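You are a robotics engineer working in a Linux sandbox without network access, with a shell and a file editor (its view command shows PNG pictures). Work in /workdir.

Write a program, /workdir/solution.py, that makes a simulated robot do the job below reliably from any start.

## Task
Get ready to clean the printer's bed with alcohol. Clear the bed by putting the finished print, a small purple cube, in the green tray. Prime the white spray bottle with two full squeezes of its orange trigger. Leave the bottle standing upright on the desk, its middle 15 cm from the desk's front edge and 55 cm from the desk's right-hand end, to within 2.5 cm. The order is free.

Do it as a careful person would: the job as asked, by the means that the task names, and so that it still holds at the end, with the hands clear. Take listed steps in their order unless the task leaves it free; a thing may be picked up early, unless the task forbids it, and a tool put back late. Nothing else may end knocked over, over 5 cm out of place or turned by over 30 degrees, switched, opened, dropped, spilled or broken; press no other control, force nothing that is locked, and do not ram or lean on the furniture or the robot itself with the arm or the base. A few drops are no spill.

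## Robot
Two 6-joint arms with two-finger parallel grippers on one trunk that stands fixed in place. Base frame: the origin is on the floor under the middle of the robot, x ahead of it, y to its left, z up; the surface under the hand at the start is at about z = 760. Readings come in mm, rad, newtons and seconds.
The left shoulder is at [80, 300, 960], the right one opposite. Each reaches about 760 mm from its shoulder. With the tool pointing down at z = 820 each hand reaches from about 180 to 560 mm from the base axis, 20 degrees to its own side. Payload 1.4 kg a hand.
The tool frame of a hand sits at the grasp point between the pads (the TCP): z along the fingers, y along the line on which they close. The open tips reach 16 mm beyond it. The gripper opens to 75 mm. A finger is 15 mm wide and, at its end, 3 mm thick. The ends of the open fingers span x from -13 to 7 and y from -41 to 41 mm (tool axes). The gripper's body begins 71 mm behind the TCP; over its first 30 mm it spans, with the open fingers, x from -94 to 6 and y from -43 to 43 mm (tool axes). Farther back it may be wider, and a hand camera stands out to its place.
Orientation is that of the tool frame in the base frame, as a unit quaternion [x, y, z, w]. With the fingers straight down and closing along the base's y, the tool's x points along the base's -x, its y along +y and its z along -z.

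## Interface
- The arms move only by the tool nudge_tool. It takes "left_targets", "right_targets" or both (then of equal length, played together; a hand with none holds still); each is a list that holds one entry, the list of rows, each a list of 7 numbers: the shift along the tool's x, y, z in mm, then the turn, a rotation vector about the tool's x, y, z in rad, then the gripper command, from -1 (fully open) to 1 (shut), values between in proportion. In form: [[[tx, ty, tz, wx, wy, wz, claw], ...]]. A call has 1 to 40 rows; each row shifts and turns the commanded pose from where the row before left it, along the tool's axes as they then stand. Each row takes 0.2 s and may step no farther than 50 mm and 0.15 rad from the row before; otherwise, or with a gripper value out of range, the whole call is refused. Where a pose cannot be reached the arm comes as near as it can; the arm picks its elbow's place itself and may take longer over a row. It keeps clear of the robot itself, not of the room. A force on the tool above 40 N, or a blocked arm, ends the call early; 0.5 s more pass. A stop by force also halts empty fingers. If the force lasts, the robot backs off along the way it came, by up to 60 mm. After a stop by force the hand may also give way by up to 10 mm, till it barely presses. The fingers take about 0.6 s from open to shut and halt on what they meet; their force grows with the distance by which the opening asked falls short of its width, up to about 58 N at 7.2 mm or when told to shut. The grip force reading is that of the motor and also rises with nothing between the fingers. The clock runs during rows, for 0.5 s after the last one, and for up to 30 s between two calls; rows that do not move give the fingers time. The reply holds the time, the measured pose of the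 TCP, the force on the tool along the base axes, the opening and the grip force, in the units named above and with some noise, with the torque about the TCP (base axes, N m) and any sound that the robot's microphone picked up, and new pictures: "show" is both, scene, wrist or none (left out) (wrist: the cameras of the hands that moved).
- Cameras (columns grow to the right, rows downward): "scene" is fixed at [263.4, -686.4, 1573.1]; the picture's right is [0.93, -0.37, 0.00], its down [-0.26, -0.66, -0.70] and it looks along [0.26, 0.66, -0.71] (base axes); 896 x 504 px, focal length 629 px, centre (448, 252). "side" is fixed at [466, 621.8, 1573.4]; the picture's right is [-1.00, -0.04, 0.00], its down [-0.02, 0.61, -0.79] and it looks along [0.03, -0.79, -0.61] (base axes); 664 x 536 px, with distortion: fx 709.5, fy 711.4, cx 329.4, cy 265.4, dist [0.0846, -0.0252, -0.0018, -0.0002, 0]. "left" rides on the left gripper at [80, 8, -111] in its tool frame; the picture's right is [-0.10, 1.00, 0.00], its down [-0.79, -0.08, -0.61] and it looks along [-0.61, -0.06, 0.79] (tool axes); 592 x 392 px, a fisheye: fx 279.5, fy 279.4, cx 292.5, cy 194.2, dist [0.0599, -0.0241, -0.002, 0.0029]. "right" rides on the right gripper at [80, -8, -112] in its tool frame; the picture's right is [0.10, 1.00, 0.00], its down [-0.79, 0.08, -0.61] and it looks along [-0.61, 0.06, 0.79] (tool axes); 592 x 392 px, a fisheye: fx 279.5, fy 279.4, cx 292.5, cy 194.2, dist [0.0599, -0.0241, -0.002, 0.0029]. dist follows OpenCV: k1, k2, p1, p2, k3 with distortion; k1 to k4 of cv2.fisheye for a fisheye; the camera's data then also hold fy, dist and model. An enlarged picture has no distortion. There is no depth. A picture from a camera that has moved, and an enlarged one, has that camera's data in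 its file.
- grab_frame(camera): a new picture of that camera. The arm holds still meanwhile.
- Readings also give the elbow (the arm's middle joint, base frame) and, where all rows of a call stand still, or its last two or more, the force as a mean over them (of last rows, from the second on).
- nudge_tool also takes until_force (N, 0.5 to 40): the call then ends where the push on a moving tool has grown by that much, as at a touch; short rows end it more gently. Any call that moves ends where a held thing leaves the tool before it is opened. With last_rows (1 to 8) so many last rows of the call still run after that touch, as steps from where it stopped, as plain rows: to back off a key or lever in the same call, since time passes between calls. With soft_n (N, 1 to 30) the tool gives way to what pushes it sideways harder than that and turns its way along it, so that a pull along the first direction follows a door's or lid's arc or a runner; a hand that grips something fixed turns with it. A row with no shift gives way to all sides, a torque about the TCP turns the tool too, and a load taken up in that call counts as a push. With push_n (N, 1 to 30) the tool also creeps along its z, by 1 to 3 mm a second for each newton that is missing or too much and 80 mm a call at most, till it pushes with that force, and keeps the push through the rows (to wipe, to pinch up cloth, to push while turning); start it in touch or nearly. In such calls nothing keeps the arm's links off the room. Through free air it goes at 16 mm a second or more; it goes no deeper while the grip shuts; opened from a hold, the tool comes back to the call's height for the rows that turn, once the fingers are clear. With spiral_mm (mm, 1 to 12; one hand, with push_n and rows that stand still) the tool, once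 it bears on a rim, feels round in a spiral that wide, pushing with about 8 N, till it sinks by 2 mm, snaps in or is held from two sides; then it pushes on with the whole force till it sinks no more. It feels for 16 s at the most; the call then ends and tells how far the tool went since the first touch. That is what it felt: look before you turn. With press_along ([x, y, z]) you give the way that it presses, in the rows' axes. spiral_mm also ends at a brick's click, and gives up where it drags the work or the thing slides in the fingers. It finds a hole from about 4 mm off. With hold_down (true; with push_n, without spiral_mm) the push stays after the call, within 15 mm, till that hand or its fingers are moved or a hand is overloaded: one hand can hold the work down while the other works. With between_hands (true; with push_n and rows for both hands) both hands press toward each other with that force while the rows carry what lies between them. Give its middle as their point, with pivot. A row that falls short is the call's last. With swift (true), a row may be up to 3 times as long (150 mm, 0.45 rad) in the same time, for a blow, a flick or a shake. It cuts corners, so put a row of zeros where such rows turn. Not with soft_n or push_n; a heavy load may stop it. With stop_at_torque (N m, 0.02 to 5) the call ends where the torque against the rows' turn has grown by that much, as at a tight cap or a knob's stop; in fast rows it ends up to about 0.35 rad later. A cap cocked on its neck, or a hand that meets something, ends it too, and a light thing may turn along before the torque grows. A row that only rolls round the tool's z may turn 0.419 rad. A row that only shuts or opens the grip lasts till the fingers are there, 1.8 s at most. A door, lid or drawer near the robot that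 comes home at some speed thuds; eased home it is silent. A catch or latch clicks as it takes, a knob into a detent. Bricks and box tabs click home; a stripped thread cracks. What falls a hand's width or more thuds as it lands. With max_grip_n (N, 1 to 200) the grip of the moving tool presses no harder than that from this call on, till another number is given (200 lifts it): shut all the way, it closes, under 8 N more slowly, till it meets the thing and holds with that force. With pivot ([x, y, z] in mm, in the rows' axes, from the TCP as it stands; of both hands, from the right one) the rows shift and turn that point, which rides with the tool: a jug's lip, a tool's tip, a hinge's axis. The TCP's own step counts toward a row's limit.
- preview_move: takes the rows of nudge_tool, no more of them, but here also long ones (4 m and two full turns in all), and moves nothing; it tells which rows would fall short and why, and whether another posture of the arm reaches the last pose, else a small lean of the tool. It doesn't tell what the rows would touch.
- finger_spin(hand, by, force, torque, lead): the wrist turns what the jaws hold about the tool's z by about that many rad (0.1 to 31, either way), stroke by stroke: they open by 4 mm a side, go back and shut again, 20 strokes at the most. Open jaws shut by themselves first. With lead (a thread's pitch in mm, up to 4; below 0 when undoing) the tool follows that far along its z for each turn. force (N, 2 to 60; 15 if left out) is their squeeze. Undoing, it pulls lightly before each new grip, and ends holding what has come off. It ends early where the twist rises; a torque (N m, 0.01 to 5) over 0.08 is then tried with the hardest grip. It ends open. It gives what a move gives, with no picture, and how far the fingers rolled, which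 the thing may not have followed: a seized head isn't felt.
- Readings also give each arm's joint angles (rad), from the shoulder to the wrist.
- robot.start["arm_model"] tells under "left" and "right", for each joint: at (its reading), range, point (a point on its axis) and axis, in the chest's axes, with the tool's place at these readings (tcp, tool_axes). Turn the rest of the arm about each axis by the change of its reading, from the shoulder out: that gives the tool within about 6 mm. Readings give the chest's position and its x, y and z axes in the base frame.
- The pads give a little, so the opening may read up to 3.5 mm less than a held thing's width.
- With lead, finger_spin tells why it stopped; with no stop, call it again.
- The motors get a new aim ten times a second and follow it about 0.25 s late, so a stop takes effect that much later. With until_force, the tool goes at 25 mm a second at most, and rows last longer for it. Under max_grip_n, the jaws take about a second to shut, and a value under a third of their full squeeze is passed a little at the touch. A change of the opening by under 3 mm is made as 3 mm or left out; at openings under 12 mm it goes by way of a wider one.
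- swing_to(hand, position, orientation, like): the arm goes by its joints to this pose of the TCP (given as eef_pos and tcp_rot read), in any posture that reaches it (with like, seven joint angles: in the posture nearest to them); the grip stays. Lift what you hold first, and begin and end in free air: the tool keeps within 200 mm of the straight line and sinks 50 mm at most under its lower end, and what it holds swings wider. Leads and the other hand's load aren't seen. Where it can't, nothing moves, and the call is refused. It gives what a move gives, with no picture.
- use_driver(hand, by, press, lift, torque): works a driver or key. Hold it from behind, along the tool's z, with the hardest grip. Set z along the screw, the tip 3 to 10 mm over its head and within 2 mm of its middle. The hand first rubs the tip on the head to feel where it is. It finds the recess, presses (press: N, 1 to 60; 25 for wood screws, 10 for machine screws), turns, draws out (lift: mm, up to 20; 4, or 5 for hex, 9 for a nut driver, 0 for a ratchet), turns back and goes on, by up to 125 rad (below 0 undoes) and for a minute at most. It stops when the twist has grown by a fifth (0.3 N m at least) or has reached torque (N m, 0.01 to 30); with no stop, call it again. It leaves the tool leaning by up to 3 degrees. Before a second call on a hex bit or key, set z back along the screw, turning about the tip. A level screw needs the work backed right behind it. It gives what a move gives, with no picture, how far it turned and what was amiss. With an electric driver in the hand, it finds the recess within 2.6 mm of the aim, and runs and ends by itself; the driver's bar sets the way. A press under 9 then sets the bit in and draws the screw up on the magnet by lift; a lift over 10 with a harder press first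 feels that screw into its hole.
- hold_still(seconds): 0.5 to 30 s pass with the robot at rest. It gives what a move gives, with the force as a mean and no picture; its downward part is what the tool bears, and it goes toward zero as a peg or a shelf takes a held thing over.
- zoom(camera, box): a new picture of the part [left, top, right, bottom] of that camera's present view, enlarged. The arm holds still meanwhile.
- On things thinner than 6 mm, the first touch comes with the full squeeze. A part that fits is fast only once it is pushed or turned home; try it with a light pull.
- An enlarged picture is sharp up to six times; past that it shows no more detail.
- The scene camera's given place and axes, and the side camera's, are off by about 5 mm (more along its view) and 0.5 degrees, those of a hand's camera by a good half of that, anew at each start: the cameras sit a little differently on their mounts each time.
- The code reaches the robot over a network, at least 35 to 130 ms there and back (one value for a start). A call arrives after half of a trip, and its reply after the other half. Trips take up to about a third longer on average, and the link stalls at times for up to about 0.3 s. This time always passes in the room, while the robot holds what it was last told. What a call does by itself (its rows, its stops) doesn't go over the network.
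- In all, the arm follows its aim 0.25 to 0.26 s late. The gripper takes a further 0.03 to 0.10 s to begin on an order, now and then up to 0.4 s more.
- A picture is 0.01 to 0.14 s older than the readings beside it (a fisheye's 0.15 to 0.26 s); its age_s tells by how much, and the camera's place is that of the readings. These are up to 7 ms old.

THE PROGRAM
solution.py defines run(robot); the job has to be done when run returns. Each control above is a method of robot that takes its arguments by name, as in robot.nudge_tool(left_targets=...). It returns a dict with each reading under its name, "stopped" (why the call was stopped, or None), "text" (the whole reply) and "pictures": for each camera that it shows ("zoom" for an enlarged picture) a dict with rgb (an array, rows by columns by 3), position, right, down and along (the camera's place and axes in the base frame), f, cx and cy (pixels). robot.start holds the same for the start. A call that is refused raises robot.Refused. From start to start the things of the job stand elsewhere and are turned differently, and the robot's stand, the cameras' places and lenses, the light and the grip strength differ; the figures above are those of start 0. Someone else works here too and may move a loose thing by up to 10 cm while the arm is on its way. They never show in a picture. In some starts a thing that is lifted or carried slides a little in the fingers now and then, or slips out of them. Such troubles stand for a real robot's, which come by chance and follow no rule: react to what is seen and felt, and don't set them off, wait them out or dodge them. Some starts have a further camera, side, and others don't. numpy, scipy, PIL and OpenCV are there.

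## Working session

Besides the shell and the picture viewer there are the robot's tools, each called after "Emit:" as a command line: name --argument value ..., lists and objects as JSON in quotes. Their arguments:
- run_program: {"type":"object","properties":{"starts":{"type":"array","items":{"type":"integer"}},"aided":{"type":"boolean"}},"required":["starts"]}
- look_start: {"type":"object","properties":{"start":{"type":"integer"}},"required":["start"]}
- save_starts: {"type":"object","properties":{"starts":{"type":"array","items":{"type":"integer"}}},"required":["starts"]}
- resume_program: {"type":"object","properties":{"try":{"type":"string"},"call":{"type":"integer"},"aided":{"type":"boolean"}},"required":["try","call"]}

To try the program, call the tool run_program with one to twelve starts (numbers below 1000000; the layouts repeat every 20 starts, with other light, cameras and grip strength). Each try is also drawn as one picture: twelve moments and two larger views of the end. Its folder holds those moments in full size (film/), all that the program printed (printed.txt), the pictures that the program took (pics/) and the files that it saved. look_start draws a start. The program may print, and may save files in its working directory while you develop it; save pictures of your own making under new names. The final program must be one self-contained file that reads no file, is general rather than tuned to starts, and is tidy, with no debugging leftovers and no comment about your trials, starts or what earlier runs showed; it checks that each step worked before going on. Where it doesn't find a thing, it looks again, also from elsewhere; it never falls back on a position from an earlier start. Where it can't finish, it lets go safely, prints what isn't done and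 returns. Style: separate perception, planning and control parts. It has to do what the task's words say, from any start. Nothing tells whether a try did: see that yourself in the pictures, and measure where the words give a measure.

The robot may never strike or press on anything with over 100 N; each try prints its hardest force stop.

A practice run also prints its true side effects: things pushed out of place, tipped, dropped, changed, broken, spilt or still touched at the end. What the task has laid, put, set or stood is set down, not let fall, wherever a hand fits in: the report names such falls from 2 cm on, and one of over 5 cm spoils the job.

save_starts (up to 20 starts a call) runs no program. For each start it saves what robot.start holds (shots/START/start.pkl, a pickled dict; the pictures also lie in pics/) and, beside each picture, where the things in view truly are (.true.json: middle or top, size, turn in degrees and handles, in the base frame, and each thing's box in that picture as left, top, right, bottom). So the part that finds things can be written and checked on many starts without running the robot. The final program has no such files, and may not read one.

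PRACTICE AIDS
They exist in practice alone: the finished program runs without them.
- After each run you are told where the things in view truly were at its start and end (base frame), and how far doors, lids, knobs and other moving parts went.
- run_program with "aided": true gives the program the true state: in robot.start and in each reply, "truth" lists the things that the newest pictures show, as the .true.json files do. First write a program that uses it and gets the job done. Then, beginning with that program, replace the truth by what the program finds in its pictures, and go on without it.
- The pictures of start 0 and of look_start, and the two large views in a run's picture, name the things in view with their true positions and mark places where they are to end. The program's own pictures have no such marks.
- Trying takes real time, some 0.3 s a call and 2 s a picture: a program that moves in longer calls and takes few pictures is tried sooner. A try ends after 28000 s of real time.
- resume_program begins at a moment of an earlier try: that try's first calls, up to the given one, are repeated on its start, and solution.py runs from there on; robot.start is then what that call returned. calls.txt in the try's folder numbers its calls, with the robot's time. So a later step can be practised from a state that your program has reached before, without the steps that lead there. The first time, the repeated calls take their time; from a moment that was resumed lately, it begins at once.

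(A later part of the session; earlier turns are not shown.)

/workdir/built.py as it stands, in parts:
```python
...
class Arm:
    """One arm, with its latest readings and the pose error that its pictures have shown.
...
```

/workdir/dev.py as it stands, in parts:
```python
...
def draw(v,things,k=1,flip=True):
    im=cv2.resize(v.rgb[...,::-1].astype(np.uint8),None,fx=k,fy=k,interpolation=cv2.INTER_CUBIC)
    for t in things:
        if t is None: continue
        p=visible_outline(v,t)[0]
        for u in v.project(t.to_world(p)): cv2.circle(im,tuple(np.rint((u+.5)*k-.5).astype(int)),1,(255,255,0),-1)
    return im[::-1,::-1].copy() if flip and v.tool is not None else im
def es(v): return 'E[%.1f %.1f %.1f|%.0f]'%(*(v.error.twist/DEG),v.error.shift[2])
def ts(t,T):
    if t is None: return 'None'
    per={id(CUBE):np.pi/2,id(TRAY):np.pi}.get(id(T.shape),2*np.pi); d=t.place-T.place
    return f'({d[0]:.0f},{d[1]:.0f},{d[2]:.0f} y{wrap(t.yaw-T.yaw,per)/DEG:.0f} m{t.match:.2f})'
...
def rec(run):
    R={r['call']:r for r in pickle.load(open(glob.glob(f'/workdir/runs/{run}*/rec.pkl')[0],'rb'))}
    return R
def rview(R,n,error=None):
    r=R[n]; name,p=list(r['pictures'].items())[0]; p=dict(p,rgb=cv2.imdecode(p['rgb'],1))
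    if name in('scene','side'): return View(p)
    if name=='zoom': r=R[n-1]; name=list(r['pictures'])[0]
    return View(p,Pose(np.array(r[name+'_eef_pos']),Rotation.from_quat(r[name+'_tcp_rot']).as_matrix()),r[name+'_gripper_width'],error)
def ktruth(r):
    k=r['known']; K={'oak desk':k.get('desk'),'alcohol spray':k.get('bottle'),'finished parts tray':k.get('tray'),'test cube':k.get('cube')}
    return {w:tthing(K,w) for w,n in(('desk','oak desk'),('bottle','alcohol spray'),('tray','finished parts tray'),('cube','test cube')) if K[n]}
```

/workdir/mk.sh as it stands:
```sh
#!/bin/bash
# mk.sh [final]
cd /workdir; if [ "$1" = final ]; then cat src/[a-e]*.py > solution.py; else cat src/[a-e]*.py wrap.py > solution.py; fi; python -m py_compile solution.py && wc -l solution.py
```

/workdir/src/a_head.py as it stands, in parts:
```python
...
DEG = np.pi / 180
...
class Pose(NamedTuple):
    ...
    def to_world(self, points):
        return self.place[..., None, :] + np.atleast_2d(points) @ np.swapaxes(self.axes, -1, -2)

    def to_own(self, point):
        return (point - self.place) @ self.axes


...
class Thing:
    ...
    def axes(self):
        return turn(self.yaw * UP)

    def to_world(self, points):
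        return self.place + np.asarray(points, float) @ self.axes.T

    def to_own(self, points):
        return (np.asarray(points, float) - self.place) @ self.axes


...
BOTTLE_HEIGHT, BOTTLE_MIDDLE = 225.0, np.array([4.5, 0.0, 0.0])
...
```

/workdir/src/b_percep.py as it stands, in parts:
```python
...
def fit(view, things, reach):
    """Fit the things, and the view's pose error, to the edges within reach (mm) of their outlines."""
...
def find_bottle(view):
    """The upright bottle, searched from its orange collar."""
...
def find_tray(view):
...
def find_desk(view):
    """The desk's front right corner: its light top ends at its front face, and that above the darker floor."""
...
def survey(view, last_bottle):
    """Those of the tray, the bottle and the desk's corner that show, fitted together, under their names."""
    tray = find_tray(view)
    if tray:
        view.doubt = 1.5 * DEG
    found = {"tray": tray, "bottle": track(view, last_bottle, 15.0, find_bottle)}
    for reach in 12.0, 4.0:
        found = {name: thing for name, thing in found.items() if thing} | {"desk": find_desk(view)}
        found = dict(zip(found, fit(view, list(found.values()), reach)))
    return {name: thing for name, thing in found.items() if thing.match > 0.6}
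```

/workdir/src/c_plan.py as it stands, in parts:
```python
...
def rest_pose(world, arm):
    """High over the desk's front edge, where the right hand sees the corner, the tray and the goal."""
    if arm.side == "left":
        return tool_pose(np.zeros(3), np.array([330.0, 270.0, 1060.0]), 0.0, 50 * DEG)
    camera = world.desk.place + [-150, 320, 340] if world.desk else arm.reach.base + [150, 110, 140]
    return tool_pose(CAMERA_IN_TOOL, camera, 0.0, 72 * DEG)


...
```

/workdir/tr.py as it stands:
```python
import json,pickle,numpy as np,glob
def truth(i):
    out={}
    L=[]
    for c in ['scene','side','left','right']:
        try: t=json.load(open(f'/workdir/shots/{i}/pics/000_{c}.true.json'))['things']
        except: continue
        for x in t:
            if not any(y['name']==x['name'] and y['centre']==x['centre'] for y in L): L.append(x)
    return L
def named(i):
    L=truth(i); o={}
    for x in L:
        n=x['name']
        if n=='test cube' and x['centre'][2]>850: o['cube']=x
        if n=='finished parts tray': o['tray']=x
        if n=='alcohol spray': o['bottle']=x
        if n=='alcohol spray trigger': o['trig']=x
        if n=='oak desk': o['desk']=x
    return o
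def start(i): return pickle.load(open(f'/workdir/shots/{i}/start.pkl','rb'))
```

```bash
cd /workdir && cat src/d_control.py src/e_job.py
```

```text
# =============================================================================
# Control: move one arm, work its gripper and look through its camera
# =============================================================================

# Friction lets each joint rest this far behind its command, whichever way it last turned.
JOINT_PLAY = np.array([2.5, 11.0, 7.0, 6.0, 4.0, 3.0]) / 1000
JOINT_STIFFNESS = np.array([80.0, 80.0, 80.0, 10.0, 10.0, 10.0])
MOST_SAG, MOST_LOAD, MOST_MISS = 0.04, 14.0, 35.0


class Arm:
    """One arm, with its latest readings and the pose error that its pictures have shown.

    The joints are soft, so their command has four parts: the angles wanted, a lead that takes up
    their play, the bend that a load (N) gives them, and the sag, which is what else the readings show.
    """

    def __init__(self, robot, side):
        self.robot, self.side = robot, side
        self.reach = Reach(robot.start["arm_model"][side], np.array(robot.start["chest position"]))
        self.error, self.claw, self.mount = PoseError(), -1.0, None
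        self._note(robot.start, anew=True)
        self._view(robot.start["pictures"][side])

    def _note(self, reply, anew):
        turned = Rotation.from_quat(reply[f"{self.side}_tcp_rot"]).as_matrix()
        self.reading = Pose(np.array(reply[f"{self.side}_eef_pos"], float), turned)
        self.opening = reply[f"{self.side}_gripper_width"]
        if anew:
            self.command, self.lead, self.load = self.reach.angles(self.reading), np.zeros(6), 0.0

    def _view(self, picture):
        if self.mount is None:
            self.mount = find_mount(View(picture, self.reading, self.opening))
        return View(picture, self.reading, self.opening, self.error, np.zeros(3) if self.mount is None else self.mount)

    def _play(self, rows, **options):
        """Run the rows; gives the last reply, which tells if they were stopped."""
        for first in range(0, len(rows), 40):
            batch = [[float(value) for value in row] for row in rows[first:first + 40]]
            reply = self.robot.nudge_tool(**{f"{self.side}_targets": [batch]}, **options)
            self._note(reply, anew=reply["stopped"] or "out of reach" in reply["text"])
            if reply["stopped"]:
                break
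        return reply

    def _still(self, count):
        return [[0, 0, 0, 0, 0, 0, self.claw]] * count

    def _bend(self, angles, load):
        return load * self.reach.levers(angles) / JOINT_STIFFNESS

    def _follow(self, poses, sag, load):
        """Go through the poses, while the allowances for sag and load change to those given."""
        angles, rows = self.reach.angles(self.reading), []
        allowances = np.linspace(np.r_[self.sag, self.load], np.r_[sag, load], len(poses) + 1)[1:]
        for pose, allowance in zip(poses, allowances):
            step = self.reach.angles(self.error.as_read(pose)) - angles
            step[(np.abs(step) < 0.002 + 0.15 * JOINT_PLAY) & (step * self.lead <= 0)] = 0
            angles, self.lead = angles + step, np.where(step == 0, self.lead, JOINT_PLAY * np.sign(step))
            command = angles + self.lead + allowance[:6] + self._bend(angles, allowance[6])
            before, self.command = self.reach.pose(self.command), command.clip(*self.reach.limits.T)
            after = self.reach.pose(self.command)
            shift, swing = before.to_own(after.place), turn_vector(before.axes.T @ after.axes)
            parts = 1 + int(max(np.linalg.norm(shift) / 45, np.linalg.norm(swing) / 0.14))
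            stops = between(before, after, np.linspace(0, 1, parts + 1))
            rows += [[*(b - a) @ axes, *swing / parts, self.claw] for a, b, axes in zip(stops.place, stops.place[1:], stops.axes)]
        self.load = load
        stopped = self._play(rows)["stopped"]
        if stopped:
            raise Setback(f"the {self.side} arm was {stopped}")

    @property
    def pose(self):
        return self.error.true(self.reading)

    @property
    def sag(self):
        angles = self.reach.angles(self.reading)
        return (self.command - self.lead - self._bend(angles, self.load) - angles).clip(-MOST_SAG, MOST_SAG)

    def margin(self, poses):
        return self.reach.margin(self.error.as_read(poses))

    def miss(self, pose):
        return np.linalg.norm(self.pose.place - pose.place)

    def move(self, *points, speed=120.0):
        """Go through the poses in straight lines, at that speed in mm a second."""
        poses = []
        for start, end in zip((self.pose,) + points, points):
            count = 2 + int(distance(start, end) / min(0.2 * speed, 20))
            poses += map(Pose, *between(start, end, np.arange(1, count + 1) / count))
        self._follow(poses, self.sag, self.load)
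        if self.miss(points[-1]) > MOST_MISS:
            raise Setback(f"the {self.side} hand did not get to its place")

    def settle(self, pose, tolerance, tries=3):
        """Take out what the soft joints leave over of a move to this pose."""
        for _ in range(tries):
            if self.miss(pose) > tolerance:
                self.move(pose, speed=80.0)

    def hop(self, pose, sag=None, load=None):
        """One short step. A loaded arm trails so far that a longer call would count as blocked."""
        poses = list(map(Pose, *between(self.pose, pose, (0.5, 1))))
        self._follow(poses, self.sag if sag is None else sag, self.load if load is None else load)

    def take_weight(self, sag):
        """Bear more and more of what the hand holds, until it comes off its support."""
        start = self.pose
        while self.pose.place[2] < start.place[2] + 7:
            if self.load > MOST_LOAD:
                raise Setback("a thing does not come off the desk")
            self.hop(start.moved(10 * UP), sag, self.load + (0.7 if self.load else 2.5))

    def give_weight(self, pose, sag):
        """Sink to the pose and hand the load over to what is below."""
        for load in np.linspace(self.load, 0, 6)[1:]:
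            self.hop(pose, sag, load)

    def set_opening(self, opening, steps=1):
        claws = np.linspace(1 - 2 * self.opening / FULL_OPENING, 1 - 2 * opening / FULL_OPENING, steps + 1)[1:].clip(-1, 1)
        self.claw = claws[-1]
        return self._play([[0, 0, 0, 0, 0, 0, claw] for claw in claws] + self._still(1), max_grip_n=200)

    def grip(self, force):
        """Shut the fingers with that force."""
        self.claw = 1.0
        return self._play(self._still(3), max_grip_n=force)

    def look(self):
        return self._view(self._play(self._still(1), show="wrist")["pictures"][self.side])

    def zoom(self, view, points):
        """An enlarged picture of the part of the last view that holds these points."""
        pixels = view.project(points)
        box = np.clip([pixels.min(0) - 12, pixels.max(0) + 12], 0, view.size).astype(int)
        self.error = view.error
        return self._view(self.robot.zoom(camera=self.side, box=box.ravel().tolist())["pictures"]["zoom"])


# =============================================================================
# The job
# =============================================================================

CUBE_GRIP, BOTTLE_GRIP, FULL_GRIP = 25.0, 40.0, 200.0
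NARROW_OPENING, SQUEEZE_OPENING = 14.0, 63.0
NEAR_GOAL = GOAL_TOLERANCE / 2
ATTEMPTS = 8


class Job:
    """The right hand moves the cube and surveys the desk; the left hand works the bottle.

    A step returns True once it has seen that its part is done, and is run again until then.
    """

    def __init__(self, robot):
        self.robot, self.world = robot, World()
        self.left, self.right = Arm(robot, "left"), Arm(robot, "right")
        self.fixed_cameras = [name for name in ("scene", "side") if name in robot.start["pictures"]]
        self.cube_grasp, self.cube_home, self.squeezes = None, None, 0

    def attempt(self, step):
        for _ in range(ATTEMPTS):
            try:
                if step():
                    return True
            except (Setback, self.robot.Refused) as setback:
                print(f"Setback: {setback}.")
        return False

    # ---- getting about and looking ----

    def travel(self, arm, pose):
        if distance(arm.pose, pose) > 12:
            arm.move(*plan_path(self.world, arm, pose))

    def raise_hands(self):
        for arm in self.left, self.right:
            rest = rest_pose(self.world, arm)
            arm.move(arm.pose.moved(min(100, rest.place[2] - arm.pose.place[2]) * UP), rest)
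        return True

    def rest(self):
        for arm in self.left, self.right:
            self.travel(arm, rest_pose(self.world, arm))
        return True

    def see(self, arm, finder):
        """Look through the hand's camera; a find also tells how the hand truly lies."""
        view = arm.look()
        thing = finder(view)
        if thing:
            arm.error = view.error
        return thing

    def see_again(self, arm, thing, name):
        """A closer look at a thing that was just measured; it must still be in its place."""
        seen = self.see(arm, lambda view: refit(view, thing))
        if not seen or np.linalg.norm(seen.place - thing.place) > 12:
            raise Setback(f"the {name} has moved as the hand came near")
        return seen

    def fixed_views(self):
        for name in self.fixed_cameras:
            yield View(self.robot.grab_frame(camera=name)["pictures"][name])

    def search(self, arm, finder, name):
        """Find a thing roughly: from here, from the fixed cameras, then from all over the desk."""
        def views():
            yield arm.look()
            yield from self.fixed_views()
            for spot in search_spots(arm):
                self.travel(arm, plan_vantage(self.world, arm, spot, 420, 55 * DEG))
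                yield arm.look()

        for view in views():
            thing = finder(view)
            if thing:
                return thing
        raise Setback(f"the {name} was not found")

    def inspect(self, arm, rough, finder, name):
        """Measure a thing from near by; where it doesn't show, search for it and look from elsewhere."""
        for steeper in np.array([0, 15, -10]) * DEG:
            rough = rough or self.search(arm, finder, name)
            target, span, slope = best_view(rough)
            self.travel(arm, plan_vantage(self.world, arm, target, span, slope + steeper))
            view = arm.look()
            thing, rough = finder(view), None
            if thing:
                arm.error = view.error
                return view, thing
        raise Setback(f"the {name} was not where it had been seen")

    def overview(self):
        """Measure the desk's corner, the tray and the bottle in one picture; gives those that it shows."""
        arm = self.right
        self.rest()
        arm.set_opening(NARROW_OPENING)
        for shift in (0, 0, 0), (-10, -60, 10), (20, 40, -30):
            self.travel(arm, rest_pose(self.world, arm).moved(shift))
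            view = arm.look()
            found = survey(view, self.world.bottle)
            if "desk" in found:
                arm.error = view.error
                self.world.note(**found)
                return found
        raise Setback("the desk's corner was not found")

    def get_bearings(self):
        self.overview()
        if not self.world.bottle:
            self.world.bottle = next(filter(None, map(find_bottle, self.fixed_views())), None)
        return True

    # ---- the cube ----

    def holds_cube(self):
        return self.right.claw > 0.9 and 0.6 * CUBE_SIZE < self.right.opening < 1.5 * CUBE_SIZE

    def inspect_tray(self):
        """Measure the tray from above; gives an enlarged view of it."""
        arm = self.right
        view, tray = self.inspect(arm, self.world.tray, find_tray, "tray")
        view = arm.zoom(view, tray.to_world(TRAY_CORNERS))
        self.world.note(tray=refit(view, tray) or tray)
        arm.error = view.error
        return view

    def inspect_cube(self):
        view, cube = self.inspect(self.right, None, find_cube, "cube")
        if cube.level == BED_Z:
            cube, self.world.bed = fit(view, [cube, find_bed(view, cube)], 12.0)
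            self.right.error = view.error
        return cube

    def pick_cube(self, rough):
        arm = self.right
        self.cube_grasp = grasp = plan_cube_grasp(self.world, arm, rough)
        self.travel(arm, grasp.pose(rough).moved(CUBE_HOVER * UP))
        cube = self.see(arm, lambda view: track(view, rough, 6.0, find_cube))
        if not cube or np.linalg.norm(cube.place - rough.place) > 30:
            raise Setback("the cube has moved as the hand came near")
        try:
            arm.move(grasp.pose(cube).moved(CUBE_HOVER / 2 * UP), speed=80.0)
            cube = self.see_again(arm, cube, "cube")
            arm.move(grasp.pose(cube), speed=50.0)
            arm.settle(grasp.pose(cube), 6.0)
            arm.grip(CUBE_GRIP)
            if not self.holds_cube():
                arm.set_opening(FULL_OPENING)
                raise Setback("the cube was missed")
            self.cube_home = arm.pose
        finally:
            arm.move(grasp.pose(cube).moved(CUBE_HOVER * UP), speed=80.0)

    def set_cube_down(self, pose):
        arm = self.right
        try:
            arm.move(pose.moved(12 * UP), speed=60.0)
            arm.move(pose, speed=40.0)
            arm.settle(pose, 8.0)
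            arm.set_opening(RELEASE_OPENING)
        finally:
            arm.move(pose.moved(CUBE_HOVER * UP), speed=80.0)

    def put_cube(self):
        arm, world = self.right, self.world
        drop, rough = plan_cube_drop(world, arm, self.cube_grasp), world.tray
        self.travel(arm, drop.pose(rough).moved(CUBE_HOVER * UP))
        if not self.holds_cube():
            raise Setback("the cube has slipped from the fingers")
        tray = self.see(arm, lambda view: track(view, rough, 20.0, find_tray))
        world.note(tray=tray)
        if not tray or distance(drop.pose(rough), drop.pose(world.tray)) > 25:
            raise Setback("the tray has moved as the hand came near")
        arm.move(drop.pose(world.tray).moved(0.7 * CUBE_HOVER * UP), speed=60.0)
        world.tray = self.see_again(arm, world.tray, "tray")
        self.set_cube_down(drop.pose(world.tray))

    def clear_bed(self):
        if self.holds_cube():
            self.inspect_tray()
        else:
            self.right.set_opening(FULL_OPENING)
            view = self.inspect_tray()
            if shows_cube_in(view, self.world.tray):
                return True
            self.world.tray_room = map_tray(view, self.world.tray)
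            self.pick_cube(self.inspect_cube())
        self.put_cube()
        return False

    def free_hand(self):
        """Put the cube back where it was taken from, if it is still held."""
        if self.holds_cube():
            self.travel(self.right, self.cube_home.moved(CUBE_HOVER * UP))
            self.set_cube_down(self.cube_home)
        return True

    # ---- the bottle ----

    @contextmanager
    def round_neck(self, point, opening, places=()):
        """Bring the left hand's open fingers round the bottle's neck, and take them away again."""
        arm, world = self.left, self.world
        arm.set_opening(opening)
        world.bottle = rough = self.inspect(arm, world.bottle, find_bottle, "bottle")[1]
        grasp = plan_neck_grasp(world, arm, point, [rough.place, *places])
        first, *others = stand_offs(arm, grasp.pose(rough))
        self.travel(arm, backed_off(grasp.pose(rough), first))
        bottle = self.see(arm, lambda view: track(view, rough, 6.0, find_bottle))
        world.note(bottle=bottle)
        if not bottle or distance(Pose(rough.place, rough.axes), Pose(bottle.place, bottle.axes)) > 40:
            raise Setback("the bottle has moved as the hand came near")
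        try:
            for back in others:
                arm.move(backed_off(grasp.pose(world.bottle), back), speed=80.0)
                world.bottle = self.see_again(arm, world.bottle, "bottle")
            arm.settle(backed_off(grasp.pose(world.bottle), others[-1]), 4.5)
            arm.move(grasp.pose(world.bottle), speed=50.0)
            arm.settle(grasp.pose(world.bottle), 4.0)
            yield grasp
        finally:
            arm.set_opening(opening, steps=3)
            arm.move(backed_off(arm.pose, BOTTLE_STAND_OFFS[1] + 10), speed=60.0)

    def squeeze(self):
        """Pull the trigger once and let it spring back. It clicks at the end of a full stroke."""
        arm = self.left
        replies = [arm.set_opening(SQUEEZE_OPENING), arm.grip(FULL_GRIP)]
        arm.set_opening(SQUEEZE_OPENING, steps=4)
        arm.set_opening(FULL_OPENING)
        if not any("click" in str(reply.get("heard")) for reply in replies):
            raise Setback("the trigger did not go all the way")
        self.squeezes += 1

    def prime_bottle(self):
        if self.squeezes < SQUEEZES:
            with self.round_neck(SQUEEZE_POINT, FULL_OPENING) as grasp:
                self.squeeze()
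                while self.squeezes < SQUEEZES:
                    self.world.bottle = self.see_again(self.left, self.world.bottle, "bottle")
                    self.left.settle(grasp.pose(self.world.bottle), 5.0, tries=1)
                    self.squeeze()
        return True

    def carry_bottle(self, surveyed):
        """Carry the bottle to the goal. The way is best known from the picture that showed both."""
        arm, world = self.left, self.world
        with self.round_neck(CARRY_POINT, CARRY_OPENING, [world.goal]):
            bottle = world.bottle
            unmoved = surveyed and np.linalg.norm(surveyed.place - bottle.place) < 35
            shift = world.way_to_goal(surveyed if unmoved else bottle)
            lift = carry_height(world, bottle.place + shift) * UP
            sag = arm.sag
            arm.grip(BOTTLE_GRIP)
            start, width = arm.pose, arm.opening
            if abs(width - 2 * COLLAR_RADIUS) > 9:
                raise Setback("the bottle was missed")
            try:
                arm.take_weight(sag)
                for pose in hops(arm.pose, start.moved(lift), start.moved(lift + shift), start.moved(8 * UP + shift)):
                    arm.hop(pose)
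                    if abs(arm.opening - width) > 7 or arm.pose.place[2] > pose.place[2] + 15:
                        raise Setback("the bottle has slipped in the fingers")
            finally:
                shift = (arm.pose.place - start.place) * [1, 1, 0]
                world.bottle = replace(bottle, place=bottle.place + shift)
                arm.give_weight(start.moved(shift), sag)

    def place_bottle(self):
        bottle = self.overview().get("bottle")
        if bottle and np.linalg.norm(self.world.way_to_goal(bottle)) < NEAR_GOAL:
            return True
        self.carry_bottle(bottle)
        return False


def run(robot):
    job = Job(robot)
    job.attempt(job.raise_hands)
    job.attempt(job.get_bearings)
    cleared = job.attempt(job.clear_bed)
    job.attempt(job.free_hand)
    job.attempt(job.rest)
    primed = job.attempt(job.prime_bottle)
    placed = job.attempt(job.place_bottle)
    cleared = cleared and job.attempt(job.clear_bed)
    job.attempt(job.free_hand)
    job.attempt(job.rest)
    parts = {"the cube is not in the tray": cleared, "the bottle is not primed": primed,
             "the bottle does not stand in its place": placed}
    undone = [part for part, done in parts.items() if not done]
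    print(f"Not done: {'; '.join(undone)}." if undone else "The job is done.")
```

```bash
cd /workdir && cat wrap.py dev.py t22.py show.py; ls runs
```

```text
# ---------------- DEV WRAPPER ----------------
import pickle, traceback, functools, time as _time
_run = run
_LOG = open('dbg.txt', 'w', buffering=1); _K = {}; _REC = []; _N = [0]
def _p(*a): print(*a, file=_LOG)
def _r(v, n=0): return '(' + ' '.join('%.*f' % (n, x) for x in np.ravel(v)) + ')'
def _truth(r):
    for t in r.get('truth') or []:
        n = t['name']
        if n == 'test cube':
            if any(u['name'] == n and u['centre'][2] > 850 for u in r['truth']) and t['centre'][2] < 850 or t['centre'][1] > 300: continue
            if t['centre'][2] < 850:
                if 'tray' not in _K: continue
                o = (np.array(t['centre']) - _K['tray']['centre']) @ turn(_K['tray']['yaw'] * DEG * UP)
                if min(np.hypot(o[0] + 32.3, o[1] + 3.9), np.hypot(o[0] + 67.7, o[1] - 3)) < 6: continue
            n = 'cube'
        n = {'finished parts tray': 'tray', 'alcohol spray': 'bottle', 'oak desk': 'desk', 'alcohol spray trigger': 'trig'}.get(n, n)
        if n in ('cube', 'tray', 'bottle') and n in _K and (np.abs(np.array(_K[n]['centre']) - t['centre']).max() > 0.5 or t['tilt'] != _K[n]['tilt']): _p('      T', n, t['centre'], t['yaw'], 'tilt', t['tilt'])
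        if n == 'trig' and n in _K and t['now'] != _K[n]['now']: _p('      T trig', t['now'])
        _K[n] = t
def _tt(what):
    t = _K.get(what if what != 'bed' else 'desk')
    if not t: return None
    c = np.array(t['centre']); a = t['yaw'] * DEG
    return {'cube': (c - [0, 0, 10], a), 'tray': (c - [0, 0, 15], a), 'desk': (c + [-416, -905, 380.], 0), 'bed': (c + [-35, -594, 528.], 0),
            'bottle': (c + [9.5 * np.cos(a), 9.5 * np.sin(a), -112], a - np.pi)}[what]
def _ts(t):
    if t is None: return 'None'
    what = {id(CUBE): 'cube', id(TRAY): 'tray', id(DESK): 'desk', id(BED): 'bed'}.get(id(t.shape), 'bottle'); T = _tt(what)
    s = f'{what}{_r(t.place)} y{t.yaw / DEG:.0f} m{t.match:.2f}'
    return s + (f' err{_r(t.place - T[0])} y{wrap(t.yaw - T[1], {"cube": np.pi / 2, "tray": np.pi}.get(what, 2 * np.pi)) / DEG:.0f}' if T else '')
class _Rob:
    def __init__(s, robot): s._r = robot; s.start = robot.start; s.Refused = robot.Refused; _truth(robot.start)
    def __getattr__(s, name):
        def call(**k):
            r = getattr(s._r, name)(**k); _N[0] += 1
            if name == 'nudge_tool':
                h = 'left' if 'left_targets' in k else 'right'; rows = np.array(k[h + '_targets'][0]); R = Rotation.from_quat(r[h + '_tcp_rot']).as_matrix()
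                opt = {a: b for a, b in k.items() if 'targets' not in a and a != 'press_along'}
                if not k.get('show') or r['stopped']: _p(f"  {_N[0]} {r['t']} {h[0]} n{len(rows)} d{_r(R @ rows[:, :3].sum(0))} -> {_r(r[h + '_eef_pos'], 1)} y{np.degrees(np.arctan2(R[0, 1] * -1, R[1, 1])):.0f} p{np.degrees(np.arcsin(-R[2, 2])):.0f} F{_r(r[h + '_wrist_force'])} w{r[h + '_gripper_width']} g{r[h + '_gripper_force']}", opt or '', r['stopped'] or '', *[l for l in r['text'].split('\n') if 'out of reach' in l or 'heard' in l])
            _truth(r); _REC.append({**r, 'call': _N[0], 'name': name, 'known': dict(_K)})
            return r
        return call
def _spy(name, fmt):
    f = globals()[name]
    def g(*a, **k):
        t0 = _time.process_time(); r = f(*a, **k); _p('   ', f'[{_N[0]}]', name, fmt(a, r), '%.1fs' % (_time.process_time() - t0)); return r
    globals()[name] = g
_es = lambda v: f'E{_r(v.error.twist / DEG, 1)}{v.error.shift[2]:.0f}'
for _n in 'find_cube', 'find_tray', 'find_bottle', 'track', 'find_desk': _spy(_n, lambda a, r: _ts(r) + ' ' + _es(a[0]))
for _n in 'plan_cube_grasp', 'plan_cube_drop', 'plan_neck_grasp': _spy(_n, lambda a, r: f'{_r(r.in_thing)} y{wrap(r.yaw) / DEG:.0f} p{r.pitch / DEG:.0f}')
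_spy('plan_path', lambda a, r: ' '.join(_r(p.place) for p in r) + ' c%.0f m%.0f' % (min(a[0].clearance(between(x, y, np.linspace(0, 1, 20)), a[1].opening).min() for x, y in zip([a[1].pose] + r, r)), min(a[1].margin(between(x, y, np.linspace(0, 1, 20))).min() for x, y in zip([a[1].pose] + r, r))))
_spy('shows_cube_in', lambda a, r: str(r))
_spy('find_mount', lambda a, r: 'None' if r is None else _r(r, 1))
_sa = Job.see_again
def _sa2(s, arm, *a, **k):
    r = _sa(s, arm, *a, **k); _p('   ', f'[{_N[0]}] again', _ts(r), _es(arm)); return r
Job.see_again = _sa2
_fit = fit
def fit(view, things, reach):
    r = _fit(view, things, reach)
    if len(things) > 1:
        _p('   ', f'[{_N[0]}] fit', ' | '.join(map(_ts, r)), _es(view))
        d = [t for t in r if t.shape is DESK]; b = [t for t in r if t.shape is BOTTLE]
        if d and b: _p('      GOAL miss seen', _r(d[0].to_own(b[0].to_world(BOTTLE_MIDDLE))[:2] - [150, 550], 1), 'true', _r((_tt('bottle')[0] + 4.5 * turn(_tt('bottle')[1] * UP)[:, 0] - _tt('desk')[0])[:2] - [150, 550], 1) if 'bottle' in _K else '')
    return r
for _n, _f in list(vars(Job).items()):
    if callable(_f) and _n not in ('__init__', 'travel', 'see', 'fixed_views', 'rest_pose', 'attempt', 'holds_cube', 'see_again', 'round_neck', 'rest', 'free_hand', 'inspect'):
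        def _w(f=_f, n=_n):
            def g(*a, **k):
                if not n.startswith('_'): _p('==', n)
                try: return f(*a, **k)
                except Setback as e: _p('!! SETBACK', n, e); raise
            return g
        setattr(Job, _n, _w())
_move = Arm._follow; _JL = []
def _mv(s, pts, *a):
    l0 = s.lead.copy(); _move(s, pts, *a); _p('        miss', _r(s.pose.place - pts[-1].place, 1), 'sag', _r(1000 * s.sag), f'L{s.load:.1f}' if s.load else '')
    _JL.append((s.side, l0, s.lead.copy(), s.sag, s.reach.angles(s.reading), s.reach.angles(s.error.as_read(pts[-1])), s.claw))
Arm._follow = _mv
def run(robot):
    try: _run(_Rob(robot))
    except Exception: _p(traceback.format_exc()); raise
    finally:
        for r in _REC:
            for p in (r.get('pictures') or {}).values(): p['rgb'] = cv2.imencode('.png', p['rgb'])[1]
        pickle.dump(_JL, open('jl.pkl', 'wb')); pickle.dump(_REC, open('rec.pkl', 'wb'))
import glob,pickle,sys,types
def build(parts='ab'):
    return ''.join(open(f).read() for f in sorted(glob.glob('/workdir/src/*.py')) if f.split('/')[-1][0] in parts)
open('/workdir/built.py','w').write(build('abcde'))
from built import *
def load(n,run='005'):
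    D={}; last=None
    for r in pickle.load(open(f'/workdir/runs/{run}_start{n}/log.pkl','rb')):
        if 'left_eef_pos' in r: last=r
        if 'tag' in r: D[r['tag']]={**last,**r}
    return D
def hview(D,tag):
    r=D[tag]; b=D[tag.replace('_z','')]; h=list(b['pictures'])[0]
    return View(list(r['pictures'].values())[0],(np.array(b[h+'_eef_pos']),Rotation.from_quat(b[h+'_tcp_rot']).as_matrix()),b[h+'_gripper_width'])
def tthing(k,what):
    if what=='cube': t=k['test cube']; return Thing(CUBE,np.array(t['centre'])-[0,0,10],t['yaw']*DEG,t['centre'][2]-10)
    if what=='tray': t=k['finished parts tray']; return Thing(TRAY,np.array(t['centre'])-[0,0,15],t['yaw']*DEG)
    if what=='desk': t=k['oak desk']; return Thing(DESK,np.array(t['centre'])+[-416,-905,380.],0)
    if what=='bed': t=k['oak desk']; return Thing(BED,np.array(t['centre'])+[-35,-594,528.],0,908.)
    if what=='bottle':
        t=k['alcohol spray']; a=t['yaw']*DEG; return Thing(BOTTLE,np.r_[t['centre'][0]+9.5*np.cos(a),t['centre'][1]+9.5*np.sin(a),760.],a-np.pi)
def draw(v,things,k=1,flip=True):
    im=cv2.resize(v.rgb[...,::-1].astype(np.uint8),None,fx=k,fy=k,interpolation=cv2.INTER_CUBIC)
    for t in things:
        if t is None: continue
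        p=visible_outline(v,t)[0]
        for u in v.project(t.to_world(p)): cv2.circle(im,tuple(np.rint((u+.5)*k-.5).astype(int)),1,(255,255,0),-1)
    return im[::-1,::-1].copy() if flip and v.tool is not None else im
def es(v): return 'E[%.1f %.1f %.1f|%.0f]'%(*(v.error.twist/DEG),v.error.shift[2])
def ts(t,T):
    if t is None: return 'None'
    per={id(CUBE):np.pi/2,id(TRAY):np.pi}.get(id(T.shape),2*np.pi); d=t.place-T.place
    return f'({d[0]:.0f},{d[1]:.0f},{d[2]:.0f} y{wrap(t.yaw-T.yaw,per)/DEG:.0f} m{t.match:.2f})'
def tile(ims,nx,h):
    ims=[cv2.resize(i,(int(i.shape[1]*h/i.shape[0]),h),interpolation=cv2.INTER_AREA) for i in ims]
    rows=[np.hstack(ims[i:i+nx]) for i in range(0,len(ims),nx)]; W=max(r.shape[1] for r in rows)
    return np.vstack([np.pad(r,((0,0),(0,W-r.shape[1]),(0,0))) for r in rows])
def rec(run):
    R={r['call']:r for r in pickle.load(open(glob.glob(f'/workdir/runs/{run}*/rec.pkl')[0],'rb'))}
    return R
def rview(R,n,error=None):
    r=R[n]; name,p=list(r['pictures'].items())[0]; p=dict(p,rgb=cv2.imdecode(p['rgb'],1))
    if name in('scene','side'): return View(p)
    if name=='zoom': r=R[n-1]; name=list(r['pictures'])[0]
    return View(p,Pose(np.array(r[name+'_eef_pos']),Rotation.from_quat(r[name+'_tcp_rot']).as_matrix()),r[name+'_gripper_width'],error)
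def ktruth(r):
    k=r['known']; K={'oak desk':k.get('desk'),'alcohol spray':k.get('bottle'),'finished parts tray':k.get('tray'),'test cube':k.get('cube')}
    return {w:tthing(K,w) for w,n in(('desk','oak desk'),('bottle','alcohol spray'),('tray','finished parts tray'),('cube','test cube')) if K[n]}
from dev import *
import tr,sys
def ov(run):
    R=rec(run); S=tr.start(int(run.split('start')[1]))
    class Rb: start=S
    m=Arm(Rb,'right').mount
    for n,r in R.items():
        if 'right' in (r.get('pictures') or {}) and r['right_eef_pos'][0]<420 and r['right_eef_pos'][2]>980 and r['right_eef_pos'][1]>-260:
            v=rview(R,n); v.origin=v.origin+v.tool.axes@m; yield n,v,ktruth(r)
for run in sys.argv[1:]:
    for n,v,T in ov(run):
        f=survey(v,None); o=lambda d,b:d.to_own(b.to_world(BOTTLE_MIDDLE))[:2]
        print(run,n,es(v),*[k+ts(t,T[k]) for k,t in f.items()],(o(f['desk'],f['bottle'])-o(T['desk'],T['bottle'])).round(1) if 'bottle' in f else '')
import sys,glob,re
s=open(glob.glob(f'/workdir/runs/{sys.argv[1]}*/dbg.txt')[0]).read()
s=re.sub(r'\n +miss',' miss',s); s=re.sub(r" \d+\.\ds\n","\n",s); s=re.sub(r'\n +T ',' T ',s); s=re.sub(r'\.0\b','',s); s=re.sub(r' +',' ',s).replace("{'max_grip_n': ","{G").replace(', ',' ')
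if len(sys.argv)>2:
    s=s[s.index(sys.argv[2]):]
if len(sys.argv)>3 and sys.argv[3] in s[1:]: s=s[:s.index(sys.argv[3],1)]
print(s)
002_start12
003_start1
004_start12
005_start21
005_start23
005_start27
005_start29
005_start31
005_start35
007_start3
008_start0
009_start0
009_start3
010_start0
011_start4
012_start1
012_start3
012_start4
```

```bash
cd /workdir && sed -i 's/arm.reach.base + \[150, 110, 140\]/arm.reach.base + [170, 110, 181]/' src/c_plan.py && cat > t22.py <<'EOF'
from dev import *
import tr,sys
def ov(run):
    R=rec(run); S=tr.start(int(run.split('start')[1])%20)
    class Rb: start=S
    m=Arm(Rb,'right').mount
    if m is None: m=np.zeros(3)
    for n,r in R.items():
        if 'right' in (r.get('pictures') or {}) and r['right_eef_pos'][0]<420 and r['right_eef_pos'][2]>980 and r['right_eef_pos'][1]>-260:
            v=rview(R,n); v.origin=v.origin+v.tool.axes@m; yield n,v,ktruth(r)
if __name__=='__main__':
  for run in sys.argv[1:]:
    for n,v,T in ov(run):
        f=survey(v,None); o=lambda d,b:d.to_own(b.to_world(BOTTLE_MIDDLE))[:2]
        print(run,n,es(v),*[k+ts(t,T[k]) for k,t in f.items()],(o(f['desk'],f['bottle'])-o(T['desk'],T['bottle'])).round(1) if 'bottle' in f and 'desk' in f else '')
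EOF
python t22.py 012_start4 012_start1 012_start3
```

```text
012_start4 3 E[0.2 1.4 -2.4|-1] tray(1,4,-0 y1 m0.98) bottle(4,9,0 y1 m0.85) desk(2,5,0 y0 m0.87) [3.3 3.6]
012_start4 5 E[-0.1 1.7 -2.4|2] tray(2,1,-0 y0 m0.95) bottle(3,4,0 y1 m0.83) desk(2,-1,0 y0 m0.83) [2.6 5.2]
012_start4 7 E[-0.1 1.7 -2.4|2] tray(2,1,-0 y0 m0.95) bottle(3,4,0 y1 m0.82) desk(2,-1,0 y0 m0.83) [2.4 5.2]
012_start4 30 E[0.0 1.5 -1.7|-0] tray(3,3,-0 y1 m0.98) bottle(-2,6,0 y1 m0.86) 
012_start4 67 E[0.3 1.5 -2.5|0] tray(3,5,-0 y0 m0.96) bottle(4,7,0 y1 m0.84) desk(3,5,0 y0 m0.85) [2.2 1.7]
012_start4 91 E[0.3 1.4 -2.4|0] tray(2,5,-0 y1 m0.97) bottle(4,7,0 y1 m0.84) desk(3,5,0 y0 m0.84) [2.9 1.7]
012_start4 93 E[0.3 1.5 -2.4|0] tray(2,5,-0 y1 m0.97) bottle(5,7,0 y1 m0.83) desk(3,5,0 y0 m0.83) [3.  1.9]
012_start1 3 E[-2.4 1.2 2.5|-1] tray(1,4,0 y0 m0.99) desk(-0,6,-0 y-0 m0.87) 
012_start1 5 E[-2.4 1.3 2.6|-0] tray(2,1,0 y-0 m1.00) desk(1,1,-0 y-0 m0.87) 
012_start1 7 E[-2.4 1.3 2.6|-1] tray(3,1,0 y-0 m1.00) desk(1,1,-0 y-0 m0.85) 
012_start1 31 E[-1.7 1.4 2.3|-0] tray(-1,7,-0 y-0 m0.99) bottle(6,9,0 y3 m0.88) desk(-2,13,0 y-0 m0.83) [ 6.1 -3.5]
012_start1 39 E[-2.4 1.5 2.4|0] tray(2,0,0 y0 m0.99) desk(1,-0,-0 y-0 m0.84) 
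012_start1 77 E[-1.9 1.2 2.7|-3] tray(1,4,-0 y0 m0.99) bottle(4,2,0 y5 m0.94) desk(1,8,0 y-0 m0.85) [ 2.2 -5.7]
012_start1 103 E[-2.0 1.3 2.6|-2] tray(1,3,-0 y0 m1.00) bottle(3,1,0 y2 m0.92) desk(0,6,-0 y-0 m0.86) [ 1.7 -4.6]
012_start1 133 E[-1.7 1.2 2.8|-3] tray(2,5,-0 y0 m1.00) bottle(4,4,0 y2 m0.90) desk(1,9,-0 y-0 m0.87) [ 1.9 -4.9]
012_start1 135 E[-1.8 1.2 2.7|-2] tray(2,4,-0 y0 m1.00) bottle(4,4,0 y2 m0.88) desk(1,8,-0 y-0 m0.86) [ 2.2 -3.7]
012_start3 3 E[-0.3 1.4 -0.4|-2] tray(-0,3,-0 y-0 m1.00) bottle(0,2,0 y-0 m0.89) desk(1,3,-0 y0 m0.84) [ 0.  -0.9]
012_start3 5 E[-0.8 1.4 -0.5|-1] tray(-1,3,-0 y-0 m1.00) bottle(-0,3,0 y-1 m0.83) desk(-0,2,-0 y0 m0.82) [0.3 0.2]
012_start3 7 E[-0.8 1.4 -0.5|-1] tray(-1,3,-0 y-0 m1.00) bottle(-0,2,0 y-1 m0.83) desk(-0,2,-0 y0 m0.82) [0.1 0. ]
012_start3 30 E[-0.8 1.4 -0.6|-3] tray(-1,3,-0 y-0 m1.00) bottle(-1,1,0 y-1 m0.86) desk(-0,2,-0 y0 m0.84) [-0.3 -1.2]
012_start3 64 E[-0.4 1.4 -0.3|-2] tray(-0,5,-0 y-0 m0.99) bottle(2,6,0 y0 m0.85) desk(0,6,0 y0 m0.85) [ 2.2 -0.1]
012_start3 94 E[-0.6 1.3 -0.3|-2] tray(0,4,-0 y-0 m0.99) bottle(1,5,0 y-0 m0.83) desk(0,5,-0 y0 m0.85) [1.5 0.2]
012_start3 122 E[-0.6 1.4 -0.3|-2] tray(-0,4,-0 y-0 m0.99) bottle(1,5,0 y0 m0.84) desk(0,5,-0 y0 m0.85) [ 1.1 -0.5]
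012_start3 124 E[-0.6 1.3 -0.3|-2] tray(0,4,-0 y-0 m0.99) bottle(1,5,0 y-0 m0.84) desk(0,5,-0 y0 m0.85) [ 1.2 -0.5]
```

```bash
cd /workdir && cat > t24.py <<'EOF'
from t22 import *
run,N=sys.argv[1],int(sys.argv[2])
for n,v,T in ov(run):
    if n!=N: continue
    tray=find_tray(v); print(es(v)); v.doubt=1.5*DEG
    b=find_bottle(v); print(es(v))
    th=[t for t in (tray,b) if t]; ims=[]
    for reach in 12,4:
        d=find_desk(v); print('guess',ts(d,T['desk'])); ims.append(draw(v,[d],2))
        *th,d=fit(v,th+[d],reach); print(ts(d,T['desk']),es(v))
    ims[-1]=draw(v,th+[d],2)
    cv2.imwrite('pics/o.png',np.vstack(ims))
EOF
python t24.py 012_start4 30
```

```text
E[0.6 1.9 -0.2|3]
E[0.9 1.9 -0.2|-6]
guess (-1,19,0 y1 m0.00)
(0,3,0 y0 m0.57) E[0.1 1.4 -1.3|-1]
guess (-1,1,0 y0 m0.00)
(-0,2,-0 y0 m0.58) E[0.0 1.5 -1.7|-0]
```

View /workdir/pics/o.png

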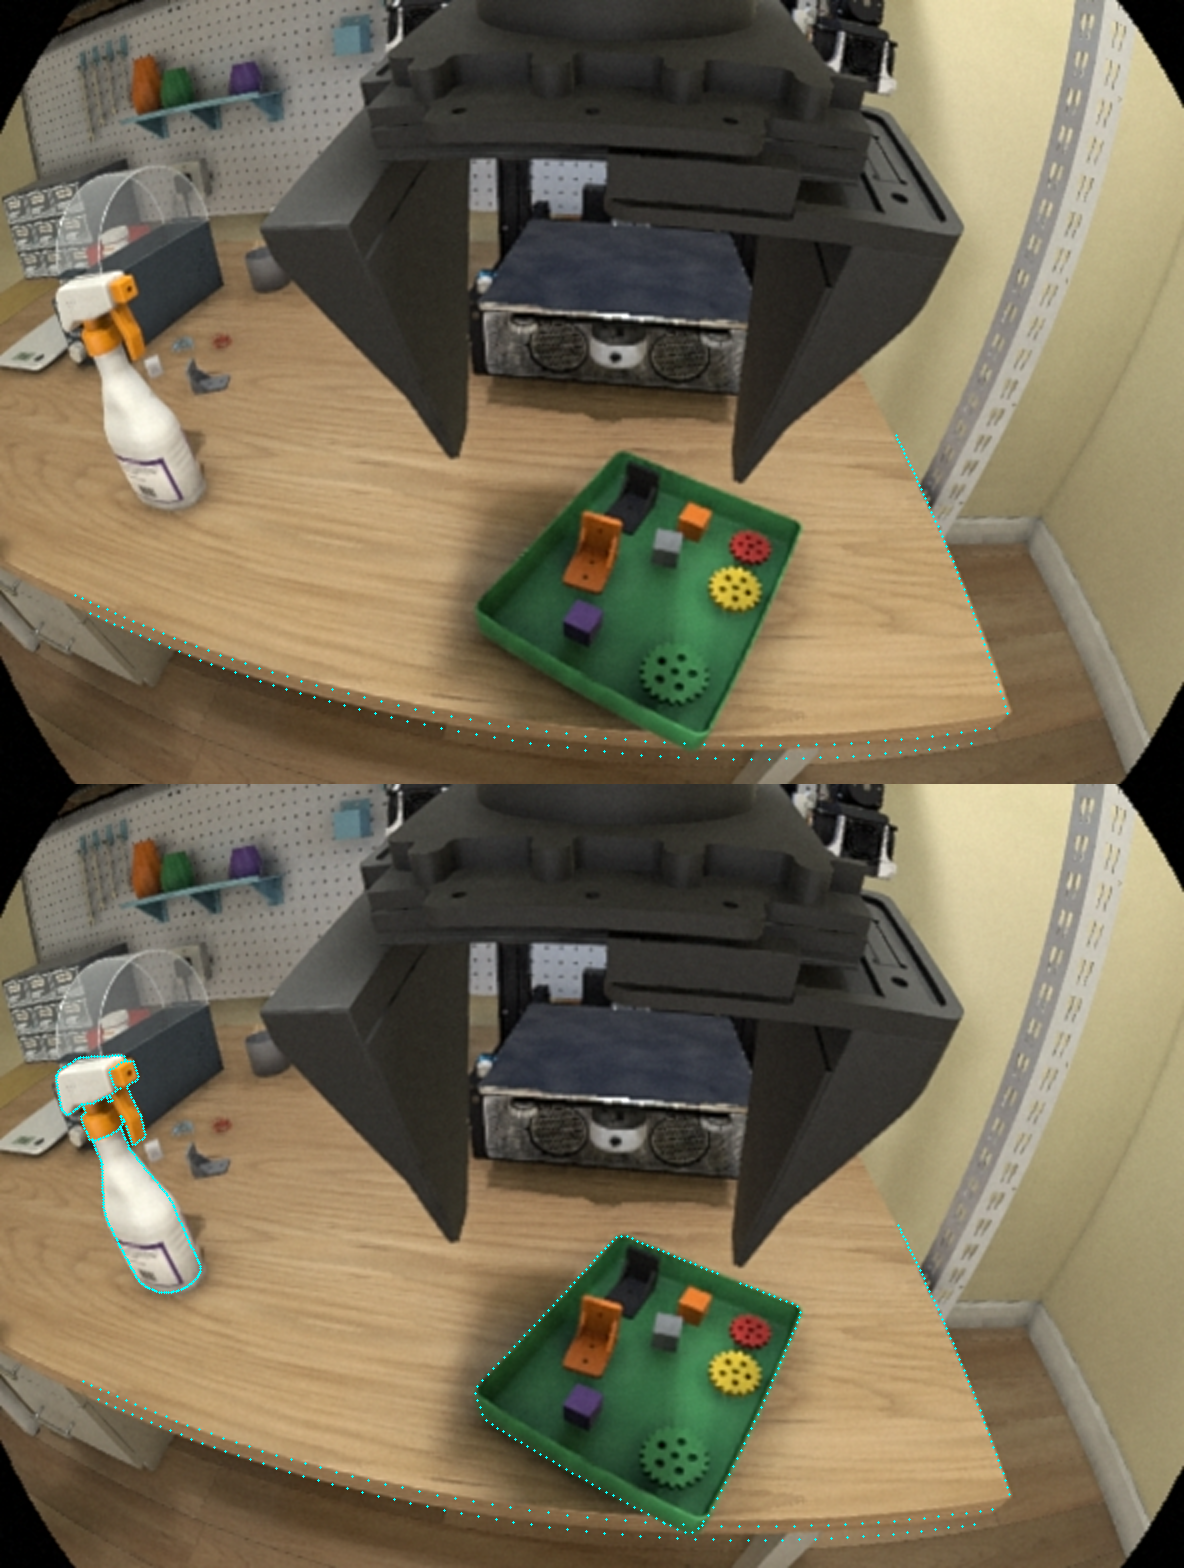

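```bash
cd /workdir && python - <<'EOF'
import re
p='src/b_percep.py'; s=open(p).read()
s=s.replace('if thing.match > 0.6}','if thing.match > (0.45 if name == "desk" else 0.6)}')
open(p,'w').write(s)
EOF
./mk.sh
```

```text
1526 solution.py
```

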